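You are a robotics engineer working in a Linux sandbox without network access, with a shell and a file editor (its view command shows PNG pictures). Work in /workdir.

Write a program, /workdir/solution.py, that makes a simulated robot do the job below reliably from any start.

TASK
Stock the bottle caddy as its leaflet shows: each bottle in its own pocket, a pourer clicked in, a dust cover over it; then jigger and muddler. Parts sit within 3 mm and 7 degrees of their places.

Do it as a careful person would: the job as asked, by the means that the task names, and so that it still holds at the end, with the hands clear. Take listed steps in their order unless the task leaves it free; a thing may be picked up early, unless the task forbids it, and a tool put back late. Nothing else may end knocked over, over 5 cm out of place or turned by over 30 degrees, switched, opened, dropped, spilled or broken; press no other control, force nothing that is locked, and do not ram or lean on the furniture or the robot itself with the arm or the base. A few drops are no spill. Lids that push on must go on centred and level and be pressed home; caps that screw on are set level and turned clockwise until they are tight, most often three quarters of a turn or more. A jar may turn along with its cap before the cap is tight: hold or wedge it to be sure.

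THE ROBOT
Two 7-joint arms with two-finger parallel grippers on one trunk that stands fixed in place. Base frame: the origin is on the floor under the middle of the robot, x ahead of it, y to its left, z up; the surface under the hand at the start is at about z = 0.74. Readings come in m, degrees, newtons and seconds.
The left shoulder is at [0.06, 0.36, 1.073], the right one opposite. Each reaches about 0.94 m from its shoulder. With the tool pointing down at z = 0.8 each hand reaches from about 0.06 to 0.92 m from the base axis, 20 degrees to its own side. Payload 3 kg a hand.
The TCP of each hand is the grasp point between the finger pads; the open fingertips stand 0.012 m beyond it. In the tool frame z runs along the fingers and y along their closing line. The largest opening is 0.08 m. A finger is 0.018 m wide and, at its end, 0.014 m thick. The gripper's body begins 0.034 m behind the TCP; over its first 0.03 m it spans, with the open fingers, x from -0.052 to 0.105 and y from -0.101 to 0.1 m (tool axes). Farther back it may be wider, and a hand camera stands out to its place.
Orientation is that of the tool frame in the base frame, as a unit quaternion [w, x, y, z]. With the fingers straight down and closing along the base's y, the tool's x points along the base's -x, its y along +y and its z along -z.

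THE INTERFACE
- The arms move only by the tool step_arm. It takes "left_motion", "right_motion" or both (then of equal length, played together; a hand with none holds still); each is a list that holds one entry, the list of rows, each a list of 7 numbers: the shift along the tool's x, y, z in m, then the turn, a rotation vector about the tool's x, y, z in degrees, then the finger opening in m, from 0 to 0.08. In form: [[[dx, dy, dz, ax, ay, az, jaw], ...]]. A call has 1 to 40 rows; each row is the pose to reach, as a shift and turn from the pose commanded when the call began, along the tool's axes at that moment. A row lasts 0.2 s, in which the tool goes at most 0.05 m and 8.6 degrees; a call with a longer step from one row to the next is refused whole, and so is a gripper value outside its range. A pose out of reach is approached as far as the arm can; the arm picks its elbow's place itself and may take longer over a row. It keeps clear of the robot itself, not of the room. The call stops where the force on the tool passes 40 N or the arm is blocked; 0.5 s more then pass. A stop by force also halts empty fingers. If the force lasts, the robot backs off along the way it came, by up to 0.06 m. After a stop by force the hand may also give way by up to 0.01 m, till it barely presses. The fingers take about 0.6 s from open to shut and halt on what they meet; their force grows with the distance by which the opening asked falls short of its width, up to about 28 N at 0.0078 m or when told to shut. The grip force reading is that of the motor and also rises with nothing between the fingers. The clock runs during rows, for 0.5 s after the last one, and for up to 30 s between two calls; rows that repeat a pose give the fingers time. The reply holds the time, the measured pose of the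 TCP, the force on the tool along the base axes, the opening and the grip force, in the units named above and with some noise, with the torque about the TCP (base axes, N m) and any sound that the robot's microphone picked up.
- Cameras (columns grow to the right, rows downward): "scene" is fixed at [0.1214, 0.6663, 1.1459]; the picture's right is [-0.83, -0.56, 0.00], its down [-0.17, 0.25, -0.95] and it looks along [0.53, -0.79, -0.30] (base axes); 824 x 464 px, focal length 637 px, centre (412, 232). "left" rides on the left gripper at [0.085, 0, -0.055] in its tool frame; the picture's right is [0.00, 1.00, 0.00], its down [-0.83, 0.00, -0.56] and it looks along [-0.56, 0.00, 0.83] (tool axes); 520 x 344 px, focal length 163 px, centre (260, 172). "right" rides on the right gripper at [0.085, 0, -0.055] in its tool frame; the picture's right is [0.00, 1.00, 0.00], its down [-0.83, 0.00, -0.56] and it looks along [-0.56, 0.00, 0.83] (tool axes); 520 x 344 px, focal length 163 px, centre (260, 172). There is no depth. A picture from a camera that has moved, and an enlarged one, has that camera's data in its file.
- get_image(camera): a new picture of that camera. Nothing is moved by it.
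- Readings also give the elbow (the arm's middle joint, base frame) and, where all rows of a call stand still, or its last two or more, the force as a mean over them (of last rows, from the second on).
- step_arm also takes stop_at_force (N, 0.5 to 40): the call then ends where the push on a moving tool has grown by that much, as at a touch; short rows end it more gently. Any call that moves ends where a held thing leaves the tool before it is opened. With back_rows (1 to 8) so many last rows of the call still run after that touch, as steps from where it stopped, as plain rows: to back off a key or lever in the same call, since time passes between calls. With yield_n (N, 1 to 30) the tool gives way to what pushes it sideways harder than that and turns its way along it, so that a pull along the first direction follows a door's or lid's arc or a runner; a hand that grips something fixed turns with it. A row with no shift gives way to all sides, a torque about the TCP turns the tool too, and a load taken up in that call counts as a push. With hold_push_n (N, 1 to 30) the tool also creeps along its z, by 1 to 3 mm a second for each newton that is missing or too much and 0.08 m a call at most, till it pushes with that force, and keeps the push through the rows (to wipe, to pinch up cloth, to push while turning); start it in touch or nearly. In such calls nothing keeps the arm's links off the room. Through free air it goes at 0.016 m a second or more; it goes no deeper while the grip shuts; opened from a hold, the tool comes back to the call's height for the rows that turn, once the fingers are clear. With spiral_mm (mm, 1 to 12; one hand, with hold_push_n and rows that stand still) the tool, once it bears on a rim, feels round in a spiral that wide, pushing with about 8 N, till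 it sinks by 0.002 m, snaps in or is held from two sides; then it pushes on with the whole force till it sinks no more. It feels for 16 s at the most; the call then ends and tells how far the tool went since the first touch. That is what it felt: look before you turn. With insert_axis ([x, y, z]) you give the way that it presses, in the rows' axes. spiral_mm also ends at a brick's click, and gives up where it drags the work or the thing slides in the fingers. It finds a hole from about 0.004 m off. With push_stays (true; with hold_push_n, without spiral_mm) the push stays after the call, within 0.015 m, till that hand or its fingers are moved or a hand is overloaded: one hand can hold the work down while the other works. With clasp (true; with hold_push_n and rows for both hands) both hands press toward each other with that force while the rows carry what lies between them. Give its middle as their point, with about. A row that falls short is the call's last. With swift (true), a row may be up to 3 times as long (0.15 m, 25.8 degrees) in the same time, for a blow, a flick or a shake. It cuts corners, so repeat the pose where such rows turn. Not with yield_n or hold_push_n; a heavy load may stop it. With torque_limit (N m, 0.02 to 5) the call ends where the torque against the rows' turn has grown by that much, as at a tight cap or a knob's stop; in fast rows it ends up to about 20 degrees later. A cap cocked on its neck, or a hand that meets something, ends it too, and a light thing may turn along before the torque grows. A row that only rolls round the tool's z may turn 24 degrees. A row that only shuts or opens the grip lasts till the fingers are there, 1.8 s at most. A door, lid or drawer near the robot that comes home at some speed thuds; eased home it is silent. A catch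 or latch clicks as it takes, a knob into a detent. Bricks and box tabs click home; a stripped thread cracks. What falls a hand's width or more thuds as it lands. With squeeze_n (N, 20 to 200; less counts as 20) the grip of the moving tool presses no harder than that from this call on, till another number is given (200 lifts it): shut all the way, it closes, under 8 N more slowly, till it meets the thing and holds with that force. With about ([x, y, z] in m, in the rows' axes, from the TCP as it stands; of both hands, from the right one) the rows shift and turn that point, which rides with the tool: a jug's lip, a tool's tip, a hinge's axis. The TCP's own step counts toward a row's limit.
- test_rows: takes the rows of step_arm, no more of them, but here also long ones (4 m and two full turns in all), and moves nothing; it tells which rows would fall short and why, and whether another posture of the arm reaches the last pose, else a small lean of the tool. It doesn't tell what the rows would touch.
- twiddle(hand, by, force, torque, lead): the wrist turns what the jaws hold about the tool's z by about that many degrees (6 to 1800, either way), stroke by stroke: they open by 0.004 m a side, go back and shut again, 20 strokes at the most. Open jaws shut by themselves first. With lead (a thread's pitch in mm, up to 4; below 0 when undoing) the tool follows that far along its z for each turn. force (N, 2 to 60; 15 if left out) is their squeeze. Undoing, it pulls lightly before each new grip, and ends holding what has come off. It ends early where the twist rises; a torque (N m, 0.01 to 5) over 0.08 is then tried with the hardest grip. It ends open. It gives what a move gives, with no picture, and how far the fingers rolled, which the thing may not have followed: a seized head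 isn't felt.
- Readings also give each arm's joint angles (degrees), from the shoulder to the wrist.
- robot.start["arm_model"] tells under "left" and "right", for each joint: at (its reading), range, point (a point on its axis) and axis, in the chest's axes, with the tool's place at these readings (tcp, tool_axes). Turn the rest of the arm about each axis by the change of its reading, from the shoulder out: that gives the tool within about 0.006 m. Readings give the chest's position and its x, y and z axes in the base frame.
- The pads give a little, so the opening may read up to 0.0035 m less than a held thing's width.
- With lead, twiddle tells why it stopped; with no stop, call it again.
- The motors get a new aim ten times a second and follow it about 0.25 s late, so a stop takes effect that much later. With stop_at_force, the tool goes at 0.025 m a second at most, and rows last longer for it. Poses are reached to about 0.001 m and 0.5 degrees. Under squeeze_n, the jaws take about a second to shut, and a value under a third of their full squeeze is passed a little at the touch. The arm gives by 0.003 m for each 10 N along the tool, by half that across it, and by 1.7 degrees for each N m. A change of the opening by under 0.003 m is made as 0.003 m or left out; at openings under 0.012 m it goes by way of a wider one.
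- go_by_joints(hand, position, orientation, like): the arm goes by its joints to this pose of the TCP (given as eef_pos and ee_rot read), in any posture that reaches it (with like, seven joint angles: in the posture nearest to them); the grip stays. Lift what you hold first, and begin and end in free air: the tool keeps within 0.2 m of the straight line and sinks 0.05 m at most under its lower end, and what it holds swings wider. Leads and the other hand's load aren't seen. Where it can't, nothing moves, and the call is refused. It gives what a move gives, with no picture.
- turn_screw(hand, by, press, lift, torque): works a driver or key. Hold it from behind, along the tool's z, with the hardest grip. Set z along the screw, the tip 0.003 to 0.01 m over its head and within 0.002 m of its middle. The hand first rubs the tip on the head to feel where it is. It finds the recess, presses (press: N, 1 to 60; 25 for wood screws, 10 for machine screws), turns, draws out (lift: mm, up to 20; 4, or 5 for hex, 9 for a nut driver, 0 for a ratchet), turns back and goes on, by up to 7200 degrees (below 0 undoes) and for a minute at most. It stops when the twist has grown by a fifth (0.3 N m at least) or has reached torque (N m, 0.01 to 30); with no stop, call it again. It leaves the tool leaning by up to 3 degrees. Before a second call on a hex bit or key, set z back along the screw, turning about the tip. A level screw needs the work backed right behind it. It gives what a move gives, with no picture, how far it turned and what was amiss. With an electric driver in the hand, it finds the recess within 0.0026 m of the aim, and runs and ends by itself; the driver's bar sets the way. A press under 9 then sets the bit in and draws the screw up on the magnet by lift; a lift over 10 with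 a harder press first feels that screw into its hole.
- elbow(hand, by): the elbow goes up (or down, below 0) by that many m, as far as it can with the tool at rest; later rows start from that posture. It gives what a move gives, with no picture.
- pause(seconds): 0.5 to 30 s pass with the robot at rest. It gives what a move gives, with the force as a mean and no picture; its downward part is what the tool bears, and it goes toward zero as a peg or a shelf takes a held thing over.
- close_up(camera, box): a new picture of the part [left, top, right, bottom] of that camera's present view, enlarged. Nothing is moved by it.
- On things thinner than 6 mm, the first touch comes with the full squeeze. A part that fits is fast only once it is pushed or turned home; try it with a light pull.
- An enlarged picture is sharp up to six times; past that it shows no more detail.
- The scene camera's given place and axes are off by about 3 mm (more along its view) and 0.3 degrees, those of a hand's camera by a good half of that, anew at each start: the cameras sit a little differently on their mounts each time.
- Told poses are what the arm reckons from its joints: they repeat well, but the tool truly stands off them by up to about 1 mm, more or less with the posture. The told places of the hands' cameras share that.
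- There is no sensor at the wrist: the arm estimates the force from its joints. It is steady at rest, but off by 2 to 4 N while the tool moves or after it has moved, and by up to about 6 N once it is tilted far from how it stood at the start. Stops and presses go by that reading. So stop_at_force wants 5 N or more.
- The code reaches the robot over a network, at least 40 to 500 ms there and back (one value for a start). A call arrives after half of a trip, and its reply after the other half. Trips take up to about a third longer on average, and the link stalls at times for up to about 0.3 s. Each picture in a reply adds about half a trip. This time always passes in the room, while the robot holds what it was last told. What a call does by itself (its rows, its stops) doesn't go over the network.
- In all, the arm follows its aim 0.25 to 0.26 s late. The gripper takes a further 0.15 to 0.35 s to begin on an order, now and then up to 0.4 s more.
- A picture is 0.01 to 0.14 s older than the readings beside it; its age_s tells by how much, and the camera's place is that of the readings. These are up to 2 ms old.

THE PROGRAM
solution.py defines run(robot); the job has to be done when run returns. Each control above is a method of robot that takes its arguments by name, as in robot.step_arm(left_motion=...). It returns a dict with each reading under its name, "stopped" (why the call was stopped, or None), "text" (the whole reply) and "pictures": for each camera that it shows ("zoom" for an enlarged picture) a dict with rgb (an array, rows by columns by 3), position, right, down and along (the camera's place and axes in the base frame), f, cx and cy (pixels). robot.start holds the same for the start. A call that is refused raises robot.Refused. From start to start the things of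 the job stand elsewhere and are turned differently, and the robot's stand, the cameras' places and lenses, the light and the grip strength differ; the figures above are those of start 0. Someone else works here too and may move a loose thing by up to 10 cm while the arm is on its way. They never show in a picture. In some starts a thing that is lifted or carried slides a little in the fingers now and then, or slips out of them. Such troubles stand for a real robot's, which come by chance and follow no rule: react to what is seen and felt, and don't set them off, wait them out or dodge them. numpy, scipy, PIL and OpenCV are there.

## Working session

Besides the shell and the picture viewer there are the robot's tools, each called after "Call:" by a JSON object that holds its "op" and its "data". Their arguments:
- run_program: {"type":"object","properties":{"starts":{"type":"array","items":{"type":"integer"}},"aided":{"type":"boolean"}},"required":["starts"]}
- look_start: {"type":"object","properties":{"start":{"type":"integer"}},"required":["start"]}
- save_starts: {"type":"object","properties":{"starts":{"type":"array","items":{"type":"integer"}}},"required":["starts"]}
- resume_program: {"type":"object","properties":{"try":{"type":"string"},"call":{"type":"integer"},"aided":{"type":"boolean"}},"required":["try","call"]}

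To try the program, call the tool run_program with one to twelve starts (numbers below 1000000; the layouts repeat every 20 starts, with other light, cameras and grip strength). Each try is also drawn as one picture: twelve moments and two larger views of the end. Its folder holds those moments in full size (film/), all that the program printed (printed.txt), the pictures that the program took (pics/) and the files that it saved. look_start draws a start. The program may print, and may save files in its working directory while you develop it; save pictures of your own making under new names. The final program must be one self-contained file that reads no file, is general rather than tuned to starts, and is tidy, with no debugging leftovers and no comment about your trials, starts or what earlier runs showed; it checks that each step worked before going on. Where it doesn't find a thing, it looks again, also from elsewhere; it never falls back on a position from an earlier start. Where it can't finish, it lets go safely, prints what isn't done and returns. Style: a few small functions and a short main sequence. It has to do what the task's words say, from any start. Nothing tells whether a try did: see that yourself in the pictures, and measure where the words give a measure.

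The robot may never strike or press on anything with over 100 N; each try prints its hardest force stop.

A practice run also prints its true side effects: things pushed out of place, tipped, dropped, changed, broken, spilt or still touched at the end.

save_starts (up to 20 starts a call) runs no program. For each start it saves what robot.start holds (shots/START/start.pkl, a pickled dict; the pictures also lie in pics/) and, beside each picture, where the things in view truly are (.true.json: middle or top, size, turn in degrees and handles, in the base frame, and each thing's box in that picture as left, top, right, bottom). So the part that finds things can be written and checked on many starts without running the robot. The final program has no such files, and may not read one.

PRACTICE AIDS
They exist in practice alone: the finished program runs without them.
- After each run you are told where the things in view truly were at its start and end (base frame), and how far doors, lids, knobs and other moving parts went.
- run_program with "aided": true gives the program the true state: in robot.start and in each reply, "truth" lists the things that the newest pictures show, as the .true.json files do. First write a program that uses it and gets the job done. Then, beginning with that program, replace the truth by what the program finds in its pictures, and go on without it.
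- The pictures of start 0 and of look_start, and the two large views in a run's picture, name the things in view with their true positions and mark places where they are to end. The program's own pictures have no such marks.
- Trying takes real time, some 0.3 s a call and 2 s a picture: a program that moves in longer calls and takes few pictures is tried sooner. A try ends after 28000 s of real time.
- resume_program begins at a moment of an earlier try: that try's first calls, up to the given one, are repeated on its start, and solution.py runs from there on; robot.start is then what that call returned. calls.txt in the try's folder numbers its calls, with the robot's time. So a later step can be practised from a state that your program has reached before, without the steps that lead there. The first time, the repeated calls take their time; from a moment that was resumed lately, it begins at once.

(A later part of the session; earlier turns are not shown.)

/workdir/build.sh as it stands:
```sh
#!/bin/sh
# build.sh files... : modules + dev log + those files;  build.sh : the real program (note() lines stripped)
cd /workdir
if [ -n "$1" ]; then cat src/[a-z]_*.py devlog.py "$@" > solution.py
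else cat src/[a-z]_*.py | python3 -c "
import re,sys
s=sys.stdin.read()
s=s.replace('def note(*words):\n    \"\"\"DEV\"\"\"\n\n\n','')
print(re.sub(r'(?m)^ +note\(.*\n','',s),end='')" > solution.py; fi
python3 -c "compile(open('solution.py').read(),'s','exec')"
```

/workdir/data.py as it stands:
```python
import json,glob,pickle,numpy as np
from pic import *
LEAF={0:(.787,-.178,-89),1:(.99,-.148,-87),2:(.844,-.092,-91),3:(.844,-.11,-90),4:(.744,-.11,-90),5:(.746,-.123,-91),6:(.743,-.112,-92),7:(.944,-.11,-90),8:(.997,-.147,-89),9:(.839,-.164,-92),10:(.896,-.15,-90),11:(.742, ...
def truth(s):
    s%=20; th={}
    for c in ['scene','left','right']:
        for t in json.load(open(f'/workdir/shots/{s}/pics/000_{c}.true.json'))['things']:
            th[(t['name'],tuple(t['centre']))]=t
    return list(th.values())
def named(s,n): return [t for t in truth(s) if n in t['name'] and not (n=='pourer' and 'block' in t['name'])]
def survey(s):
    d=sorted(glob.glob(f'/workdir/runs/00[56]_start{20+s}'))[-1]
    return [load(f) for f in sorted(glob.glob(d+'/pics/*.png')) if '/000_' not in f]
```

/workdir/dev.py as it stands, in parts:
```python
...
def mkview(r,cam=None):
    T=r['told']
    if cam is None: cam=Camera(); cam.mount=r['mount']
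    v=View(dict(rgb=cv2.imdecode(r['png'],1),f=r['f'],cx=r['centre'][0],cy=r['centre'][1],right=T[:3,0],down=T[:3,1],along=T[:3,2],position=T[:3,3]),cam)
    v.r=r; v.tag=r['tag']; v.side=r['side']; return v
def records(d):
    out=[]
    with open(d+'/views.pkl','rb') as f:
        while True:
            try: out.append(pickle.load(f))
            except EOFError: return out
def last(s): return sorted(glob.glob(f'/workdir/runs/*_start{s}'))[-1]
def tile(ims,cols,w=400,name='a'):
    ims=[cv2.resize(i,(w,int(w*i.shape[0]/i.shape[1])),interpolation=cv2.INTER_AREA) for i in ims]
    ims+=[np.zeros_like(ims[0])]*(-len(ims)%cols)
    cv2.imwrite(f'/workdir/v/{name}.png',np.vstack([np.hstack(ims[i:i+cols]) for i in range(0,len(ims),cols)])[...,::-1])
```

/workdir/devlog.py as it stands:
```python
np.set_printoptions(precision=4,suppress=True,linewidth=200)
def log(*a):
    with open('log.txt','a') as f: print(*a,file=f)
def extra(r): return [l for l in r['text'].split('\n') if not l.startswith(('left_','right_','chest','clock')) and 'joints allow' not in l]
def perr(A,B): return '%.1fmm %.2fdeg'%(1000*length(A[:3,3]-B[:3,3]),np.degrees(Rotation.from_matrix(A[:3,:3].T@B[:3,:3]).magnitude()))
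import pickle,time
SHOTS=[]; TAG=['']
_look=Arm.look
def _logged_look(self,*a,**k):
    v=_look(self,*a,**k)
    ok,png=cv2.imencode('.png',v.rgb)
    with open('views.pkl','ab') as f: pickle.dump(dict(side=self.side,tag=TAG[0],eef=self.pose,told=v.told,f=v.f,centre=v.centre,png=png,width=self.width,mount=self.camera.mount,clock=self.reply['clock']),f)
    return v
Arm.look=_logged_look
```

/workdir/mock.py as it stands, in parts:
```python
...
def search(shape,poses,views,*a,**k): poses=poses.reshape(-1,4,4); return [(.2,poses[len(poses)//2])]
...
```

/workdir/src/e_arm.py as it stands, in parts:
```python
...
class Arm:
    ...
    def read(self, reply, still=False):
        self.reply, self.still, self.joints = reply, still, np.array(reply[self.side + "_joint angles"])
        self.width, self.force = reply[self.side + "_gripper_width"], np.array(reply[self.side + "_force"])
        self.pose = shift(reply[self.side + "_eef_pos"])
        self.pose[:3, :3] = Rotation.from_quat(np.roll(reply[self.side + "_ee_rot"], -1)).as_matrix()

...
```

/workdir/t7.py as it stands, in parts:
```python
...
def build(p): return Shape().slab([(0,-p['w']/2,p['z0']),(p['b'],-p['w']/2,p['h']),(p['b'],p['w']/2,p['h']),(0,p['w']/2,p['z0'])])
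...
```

```bash
cd /workdir && cat > sum.py <<'EOF'
"""sum.py N : compact digest of the logs of run N (default: last)"""
import sys,glob,re
ds=sorted(glob.glob('/workdir/runs/*_start*')); n=sys.argv[1] if len(sys.argv)>1 else ds[-1].split('/')[-1][:3]
for d in glob.glob(f'/workdir/runs/{int(n):03d}_start*'):
    out=d.split('start')[-1]+':'
    for l in open(d+'/log.txt'):
        w=l.split()
        if not w: continue
        if l[0]=='#': out+=(' '+w[3][:2] if w[2]=='STOCK' else ' (%s%s)'%(w[3][:3],w[-2]))+w[-4][0].upper()+w[-1][4:]
        elif w[0]=='pinch': out+=',%s%.0f'%(w[1][0],float(w[2]))
        elif w[0]=='!' and 'snap' in l: out+='*'
        elif w[0] in('spot','load','recaddy','spout'):
            e=re.search(r'e\[(.*?)\]',l); e=max(abs(float(x)) for x in e.group(1).split()) if e else 0
            t=re.search(r'tilt([\d.]+)/(\d+)',l); t=abs(min(float(t.group(1)),180-float(t.group(1)))-min(float(t.group(2)),180-float(t.group(2)))) if t else 0
            sl=re.search(r'slid \[(.*?)\] \[(.*?)\]',l); sl=max(abs(float(x)) for x in (sl.group(1)+' '+sl.group(2)).split()) if sl else 0
            if float(w[1])<.11 or e>1.9 or t>3.5 or sl>3.5: out+='\n     '+' '.join(w)
        elif w[0]=='lower' and float(w[1])>2.5 or w[0] in('EXC','END','trouble','MOVED','REFUSED','!','DONE'): out+='\n     '+' '.join(w)[:220 if w[0]!='EXC' else 600]
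    print(out)
EOF
python3 sum.py
```

```text
9: ruR0 caR0 baR15 cuR0 poR15
     spot 0.07 e[1.5 -0.3 0.5] tilt90.0/90 yaw-108/65
     trouble 182 Lost('the pourer is not where it was')
     spout 0.05 e[143.1 297.1 176.7] tilt0.0/90 yaw15/95 poR30
     MOVED 253 pourer [ 0.499 -0.396 0.753] by 23 tilt 90
     MOVED 253 pourer [ 0.536 -0.396 0.753] by 5 tilt 90
     MOVED 254 pourer [ 0.507 -0.402 0.752] by 10 tilt 90
     MOVED 254 pourer [ 0.546 -0.395 0.753] by 10 tilt 90
     MOVED 256 pourer [ 0.42 -0.411 0.977] by 225 tilt 90
     MOVED 257 pourer [ 0.543 -0.306 0.973] by 162 tilt 54
     MOVED 258 pourer [ 0.675 -0.097 0.993] by 248 tilt 1,r0,r0*
     MOVED 305 pourer [ 0.677 -0.096 0.931] by 2 tilt 0 (pouw8)R15
     spot 0.02 e[-28.1 12.1 0.5] tilt90.0/90 yaw-147/-35
     trouble 322 Lost('the pourer is not where it was')
     spout 0.05 e[0.9 -78.1 -1.7] tilt0.0/0 yaw-4/-88 (pouw8)R15
     MOVED 399 pourer [0.47 0.012 0.879] by 239 tilt 55
     MOVED 400 pourer [0.47 0.012 0.762] by 117 tilt 64
     MOVED 400 pourer [ 0.543 -0.395 0.753] by 3 tilt 90
     load 0.10 e[-0.8 -0.7 3.8] tilt76.0/64 yaw0/31 slid [ 2.2 -0.3 0.6] [ -0.1 -14.1 0.2]
     lower 2.6 F [ 3. -0. 5.]
     MOVED 406 pourer [0.471 0.011 0.753] by 9 tilt 90
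     MOVED 407 pourer [0.471 0.013 0.753] by 2 tilt 90 poR45
     MOVED 410 pourer [0.471 0.015 0.753] by 2 tilt 90
     MOVED 417 pourer [0.471 0.013 1.037] by 158 tilt 90,r0,r0*
     MOVED 465 pourer [ 0.68 -0.171 0.931] by 2 tilt 0 poR30
     spot 0.09 e[0.3 -10.3 0.5] tilt90.0/90 yaw-86/2
     MOVED 486 pourer [ 0.545 -0.396 0.978] by 90 tilt 90
     load 0.12 e[-0.2 -0.4 8.8] tilt5.2/1 yaw45/154 slid [-0.1 -0.2 -0.8] [0.2 5.2 0. ],r0,r0* (pouw25)R0
     MOVED 555 pourer [ 0.716 -0.571 0.753] by 2 tilt 90
     MOVED 557 pourer [ 0.715 -0.571 1.008] by 246 tilt 90
     MOVED 559 pourer [0.471 0.012 1.008] by 29 tilt 90
     MOVED 560 pourer [0.471 0.012 0.767] by 5 tilt 90
     load 0.24 e[-1.9 -1.0 -0.2] tilt93.9/90 yaw179/-139 slid [ 1.3 -0.4 -1. ] [ 0. 3.9 -0.1]
     MOVED 566 pourer [0.473 0.012 0.753] by 2 tilt 90 poR45
     MOVED 579 pourer [0.474 0.011 1.038] by 4 tilt 90
     MOVED 580 pourer [ 0.572 -0.008 1.039] by 100 tilt 68
     MOVED 581 pourer [ 0.666 -0.123 1.051] by 64 tilt 35,r0,r0* coR0
     MOVED 647 dust cover [ 0.505 -0.522 1.025] by 255 tilt 0 coR0
     MOVED 664 dust cover [ 0.452 -0.242 0.77 ] by 66 tilt 1
     MOVED 665 dust cover [ 0.43 -0.237 0.77 ] by 23 tilt 0
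     spot 0.02 e[-10.8 -51.9 -0.3] tilt0.0/0
     trouble 666 Lost('the cover is not where it was')
     spot 0.00 e[1.6 -73.3 -0.1] tilt0.1/0 coR0 coR0
     MOVED 764 dust cover [ 0.564 -0.568 1.025] by 75 tilt 0
     MOVED 766 dust cover [ 0.64 -0.389 1.029] by 190 tilt 1 coR30
     MOVED 788 dust cover [ 0.43 -0.237 1.025] by 95 tilt 0
     MOVED 789 dust cover [ 0.551 -0.249 1.028] by 66 tilt 12 jiL0 muR0
     MOVED 837 beech muddler [ 0.695 -0.465 1.073] by 256 tilt 0
     END calls 850 clock 1331.7 real 1031
10: ruR0 caR0
     MOVED 114 cacao liqueur bottle [0.709 0.053 1.031] by 211 tilt 0 baR0 cuR15 poR30
     MOVED 182 pourer [ 0.541 -0.349 1.098] by 346 tilt 90
     MOVED 183 pourer [ 0.625 -0.272 0.998] by 152 tilt 71
     MOVED 184 pourer [ 0.702 -0.211 0.971] by 102 tilt 49,r0,r0*
     MOVED 236 pourer [ 0.731 -0.048 0.931] by 2 tilt 0
     MOVED 237 white rum bottle [ 0.731 -0.049 0.836] by 2 tilt 0 poL30
     MOVED 261 pourer [ 0.58 -0.276 1.008] by 46 tilt 90,r0,r0*
     MOVED 315 pourer [ 0.731 -0.123 0.931] by 2 tilt 0 (pouw37)R7
     MOVED 339 pourer [ 0.473 -0.523 0.976] by 223 tilt 90
     MOVED 341 pourer [ 0.651 -0.348 1.011] by 81 tilt 86
     MOVED 342 pourer [ 0.743 -0.117 1.008] by 78 tilt 87
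     MOVED 343 pourer [0.713 0.133 0.977] by 184 tilt 90
     MOVED 344 pourer [0.713 0.133 0.768] by 209 tilt 90
     MOVED 350 pourer [0.726 0.133 0.752] by 21 tilt 90 poL30
     spot 0.00 e[-0.6 -1.1 0.5] tilt90.0/90 yaw-1/-1
     trouble 361 Lost('the pourer is not where it was')
     spout 0.05 e[-0.7 -76.1 -0.2] tilt0.0/0 yaw-81/-90 poL30
     MOVED 432 pourer [0.725 0.133 1.038] by 62 tilt 90
     MOVED 433 pourer [0.777 0.032 1.017] by 107 tilt 46
     recaddy 0.10 e[0.6 0.9 0.0] tilt0.0/0,r0,r0*
     MOVED 483 pourer [ 0.732 -0.197 0.931] by 2 tilt 0 (mudw22)R15
     spot 0.04 e[7.8 9.3 0.5] tilt0.0/0
     trouble 501 Lost('the muddler is not where it was')
     spout 0.03 e[-3.6 -74.3 -0.6] tilt0.0/0 yaw-26/-90 (mudw22)R15
     spot 0.05 e[12.7 10.3 0.5] tilt0.0/0
     trouble 570 Lost('the muddler is not where it was')
     spout 0.03 e[-2.6 -75.9 -1.2] tilt0.0/0 yaw93/-90 (mudw22)R15
     spot 0.04 e[7.7 8.2 0.5] tilt0.0/0
     trouble 638 Lost('the muddler is not where it was')
     spout 0.04 e[-3.2 -74.6 -0.5] tilt0.0/0 yaw-107/-90 (mudw22)R15
     spot 0.05 e[7.5 8.9 0.5] tilt0.0/0
     trouble 706 Lost('the muddler is not where it was')
     spout 0.04 e[-2.3 -76.4 -1.5] tilt0.0/0 yaw129/-90 (mudw22)R15
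     spot 0.05 e[-0.2 -0.6 0.5] tilt0.0/0
     trouble 776 Lost('the muddler is not where it was')
     spout 0.03 e[-2.4 -75.6 -1.4] tilt0.0/0 yaw136/-90 (mudw22)R15
     spot 0.03 e[-5.6 -2.3 0.5] tilt0.0/0
     trouble 845 Lost('the muddler is not where it was')
     spout 0.04 e[-3.3 -74.1 -0.7] tilt0.0/0 yaw-31/-90 (mudw22)R15
     spot 0.05 e[11.1 4.9 0.5] tilt0.0/0
     trouble 913 Lost('the muddler is not where it was')
     EXC File "solution.py", line 1342, in run try: _run(SPY) File "solution.py", line 1267, in run stock(bench, kind, seat) File "solution.py", line 1256, in stock raise Trouble(f"gave up on the {kind}") <run_path>.Trouble: gave up on the pourer
     END calls 913 clock 1718.3 real 1324
2: ruL0 caR0 baR0 cuR15 poR30
     MOVED 184 pourer [ 0.428 -0.381 1.068] by 316 tilt 90
     MOVED 185 pourer [ 0.542 -0.279 0.998] by 168 tilt 69
     MOVED 186 pourer [ 0.644 -0.194 0.957] by 139 tilt 50,r0,r0*
     MOVED 236 pourer [0.681 0.017 0.931] by 2 tilt 1
     MOVED 237 white rum bottle [0.677 0.015 0.837] by 2 tilt 2
     MOVED 237 pourer [0.674 0.015 0.932] by 5 tilt 2 (pouw17)R0
     MOVED 258 pourer [ 0.636 -0.468 1.007] by 211 tilt 90
     MOVED 260 pourer [ 0.756 -0.13 1.024] by 145 tilt 90
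     MOVED 261 pourer [0.649 0.198 1.007] by 190 tilt 90
     MOVED 262 pourer [0.649 0.197 0.767] by 240 tilt 90
     load 0.10 e[1.3 1.6 -0.1] tilt92.3/90 yaw-140/-26 slid [-1.3 -0. -0. ] [ 0. 2.1 -0. ]
     MOVED 269 pourer [0.652 0.194 0.752] by 16 tilt 90 poL45
     MOVED 284 pourer [0.651 0.194 1.037] by 30 tilt 90
     MOVED 286 pourer [ 0.683 -0.059 1.05 ] by 79 tilt 2
     load 0.12 e[2.1 -0.2 -0.3] tilt3.0/2 yaw15/-138 slid [-1.1 -0.5 0.7] [-0.2 2.9 0.4],r0,r0*
     MOVED 335 pourer [ 0.685 -0.057 0.931] by 2 tilt 1 (pouw37)R7
     MOVED 358 pourer [ 0.421 -0.436 0.978] by 106 tilt 90
     MOVED 360 pourer [ 0.546 -0.323 1.008] by 45 tilt 93
     MOVED 361 pourer [ 0.65 -0.186 1.015] by 59 tilt 97
     MOVED 362 pourer [0.693 0.001 1.004] by 42 tilt 95
     MOVED 363 pourer [0.65 0.199 0.978] by 29 tilt 90
     MOVED 364 pourer [0.651 0.199 0.769] by 3 tilt 90
     load 0.16 e[-2.1 -0.0 -0.7] tilt91.5/90 yaw159/-148 slid [ 0.2 0.1 -0.6] [ 0.3 -3.9 -0.4]
     MOVED 370 pourer [0.651 0.199 0.753] by 5 tilt 90 poL15
     MOVED 385 pourer [0.651 0.199 1.008] by 2 tilt 90
     MOVED 386 pourer [0.73 0.12 1.007] by 112 tilt 36
     MOVED 387 pourer [ 0.688 -0.132 1.021] by 66 tilt 1
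     recaddy 0.09 e[0.1 -0.2 -0.0] tilt0.0/0,r0,r0* (pouw17)R30
     spot 0.19 e[-0.1 0.1 -0.5] tilt90.0/86 yaw-39/-154
     MOVED 455 pourer [ 0.543 -0.33 0.754] by 3 tilt 85
     MOVED 457 pourer [ 0.542 -0.331 1.008] by 9 tilt 85
     MOVED 458 pourer [ 0.652 -0.195 1.009] by 11 tilt 65
     MOVED 459 pourer [ 0.683 -0.006 1.01 ] by 14 tilt 64
     MOVED 460 pourer [0.629 0.192 1.009] by 21 tilt 85
     MOVED 461 pourer [0.63 0.192 0.768] by 20 tilt 85
     load 0.20 e[-1.2 -0.4 -2.0] tilt91.6/85 yaw4/60 slid [-3.7 0.3 -1.2] [-0.1 1.7 0.2]
     MOVED 467 pourer [0.632 0.194 0.753] by 15 tilt 90
     MOVED 468 pourer [0.632 0.197 0.753] by 3 tilt 90 poR30
     MOVED 470 pourer [0.632 0.236 0.753] by 39 tilt 90
     MOVED 471 pourer [0.632 0.234 0.753] by 2 tilt 90
     MOVED 472 pourer [0.632 0.232 0.753] by 2 tilt 90
     spot 0.01 e[5.9 -44.6 -0.5] tilt90.0/90 yaw77/-91
     trouble 473 Lost('the pourer is not where it was')
     spout 0.05 e[4.7 -75.7 0.9] tilt0.0/0 yaw41/-86 poR30
     lower 16.1 F [-0. -3. -0.] stop
     trouble 548 Lost('the fingers missed')
     spout 0.04 e[5.0 -74.5 -1.8] tilt0.0/0 yaw-55/-86 poR45
     lower 28.5 F [ 1. -1. -0.] stop
     trouble 627 Lost('the fingers missed')
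     spout 0.04 e[4.4 -71.9 0.8] tilt0.0/0 yaw85/-86 poL15
     lower 13.6 F [-2. -2. 2.] stop
     trouble 701 Lost('the fingers missed')
     spout 0.04 e[5.2 -74.2 -1.8] tilt0.0/0 yaw-54/-86 poL15
     MOVED 772 valve pin [0.678 0.333 0.762] by 4 tilt 3
     MOVED 775 pourer [0.633 0.23 1.158] by 128 tilt 90
     MOVED 776 pourer [0.712 0.168 1.086] by 82 tilt 85
     MOVED 777 pourer [0.771 0.098 1.04 ] by 57 tilt 72
     MOVED 778 pourer [ 0.785 -0.017 1.071] by 112 tilt 44
     load 0.20 e[0.6 -0.7 -0.9] tilt7.2/0 yaw-15/-11 slid [1.1 0. 0.5] [0.1 7.2 0.1]
     MOVED 785 blue curacao bottle [ 0.693 -0.207 0.836] by 2 tilt 1
     MOVED 789 valve pin [0.678 0.332 0.76 ] by 2 tilt 0,r0,r0* coL0
     MOVED 848 dust cover [ 0.514 -0.085 1.025] by 255 tilt 0 coR0
     MOVED 872 dust cover [ 0.503 -0.258 1.025] by 173 tilt 0 coR0
     MOVED 894 dust cover [ 0.458 -0.181 1.025] by 89 tilt 0 coR15
     MOVED 918 dust cover [ 0.82 -0.348 1.025] by 255 tilt 0 jiR0 muR0
     END calls 976 clock 1535.3 real 1205
```

```bash
cd /workdir
python3 - <<'EOF'
exec(open('dev.py').read())
ims=[]
for s,clocks in((10,None),(9,None)):
    R=records(last(s)); idx=[i for i,r in enumerate(R) if r['tag']=='plan' and i+1<len(R) and R[i+1]['tag']=='trouble']
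    print(s,idx)
    ims+=[mkview(R[i]).rgb for i in idx[:3]]
tile(ims,3,420)
EOF
```

```text
10 [78, 113, 141, 168, 195, 224, 252]
9 [56, 91, 157]
```

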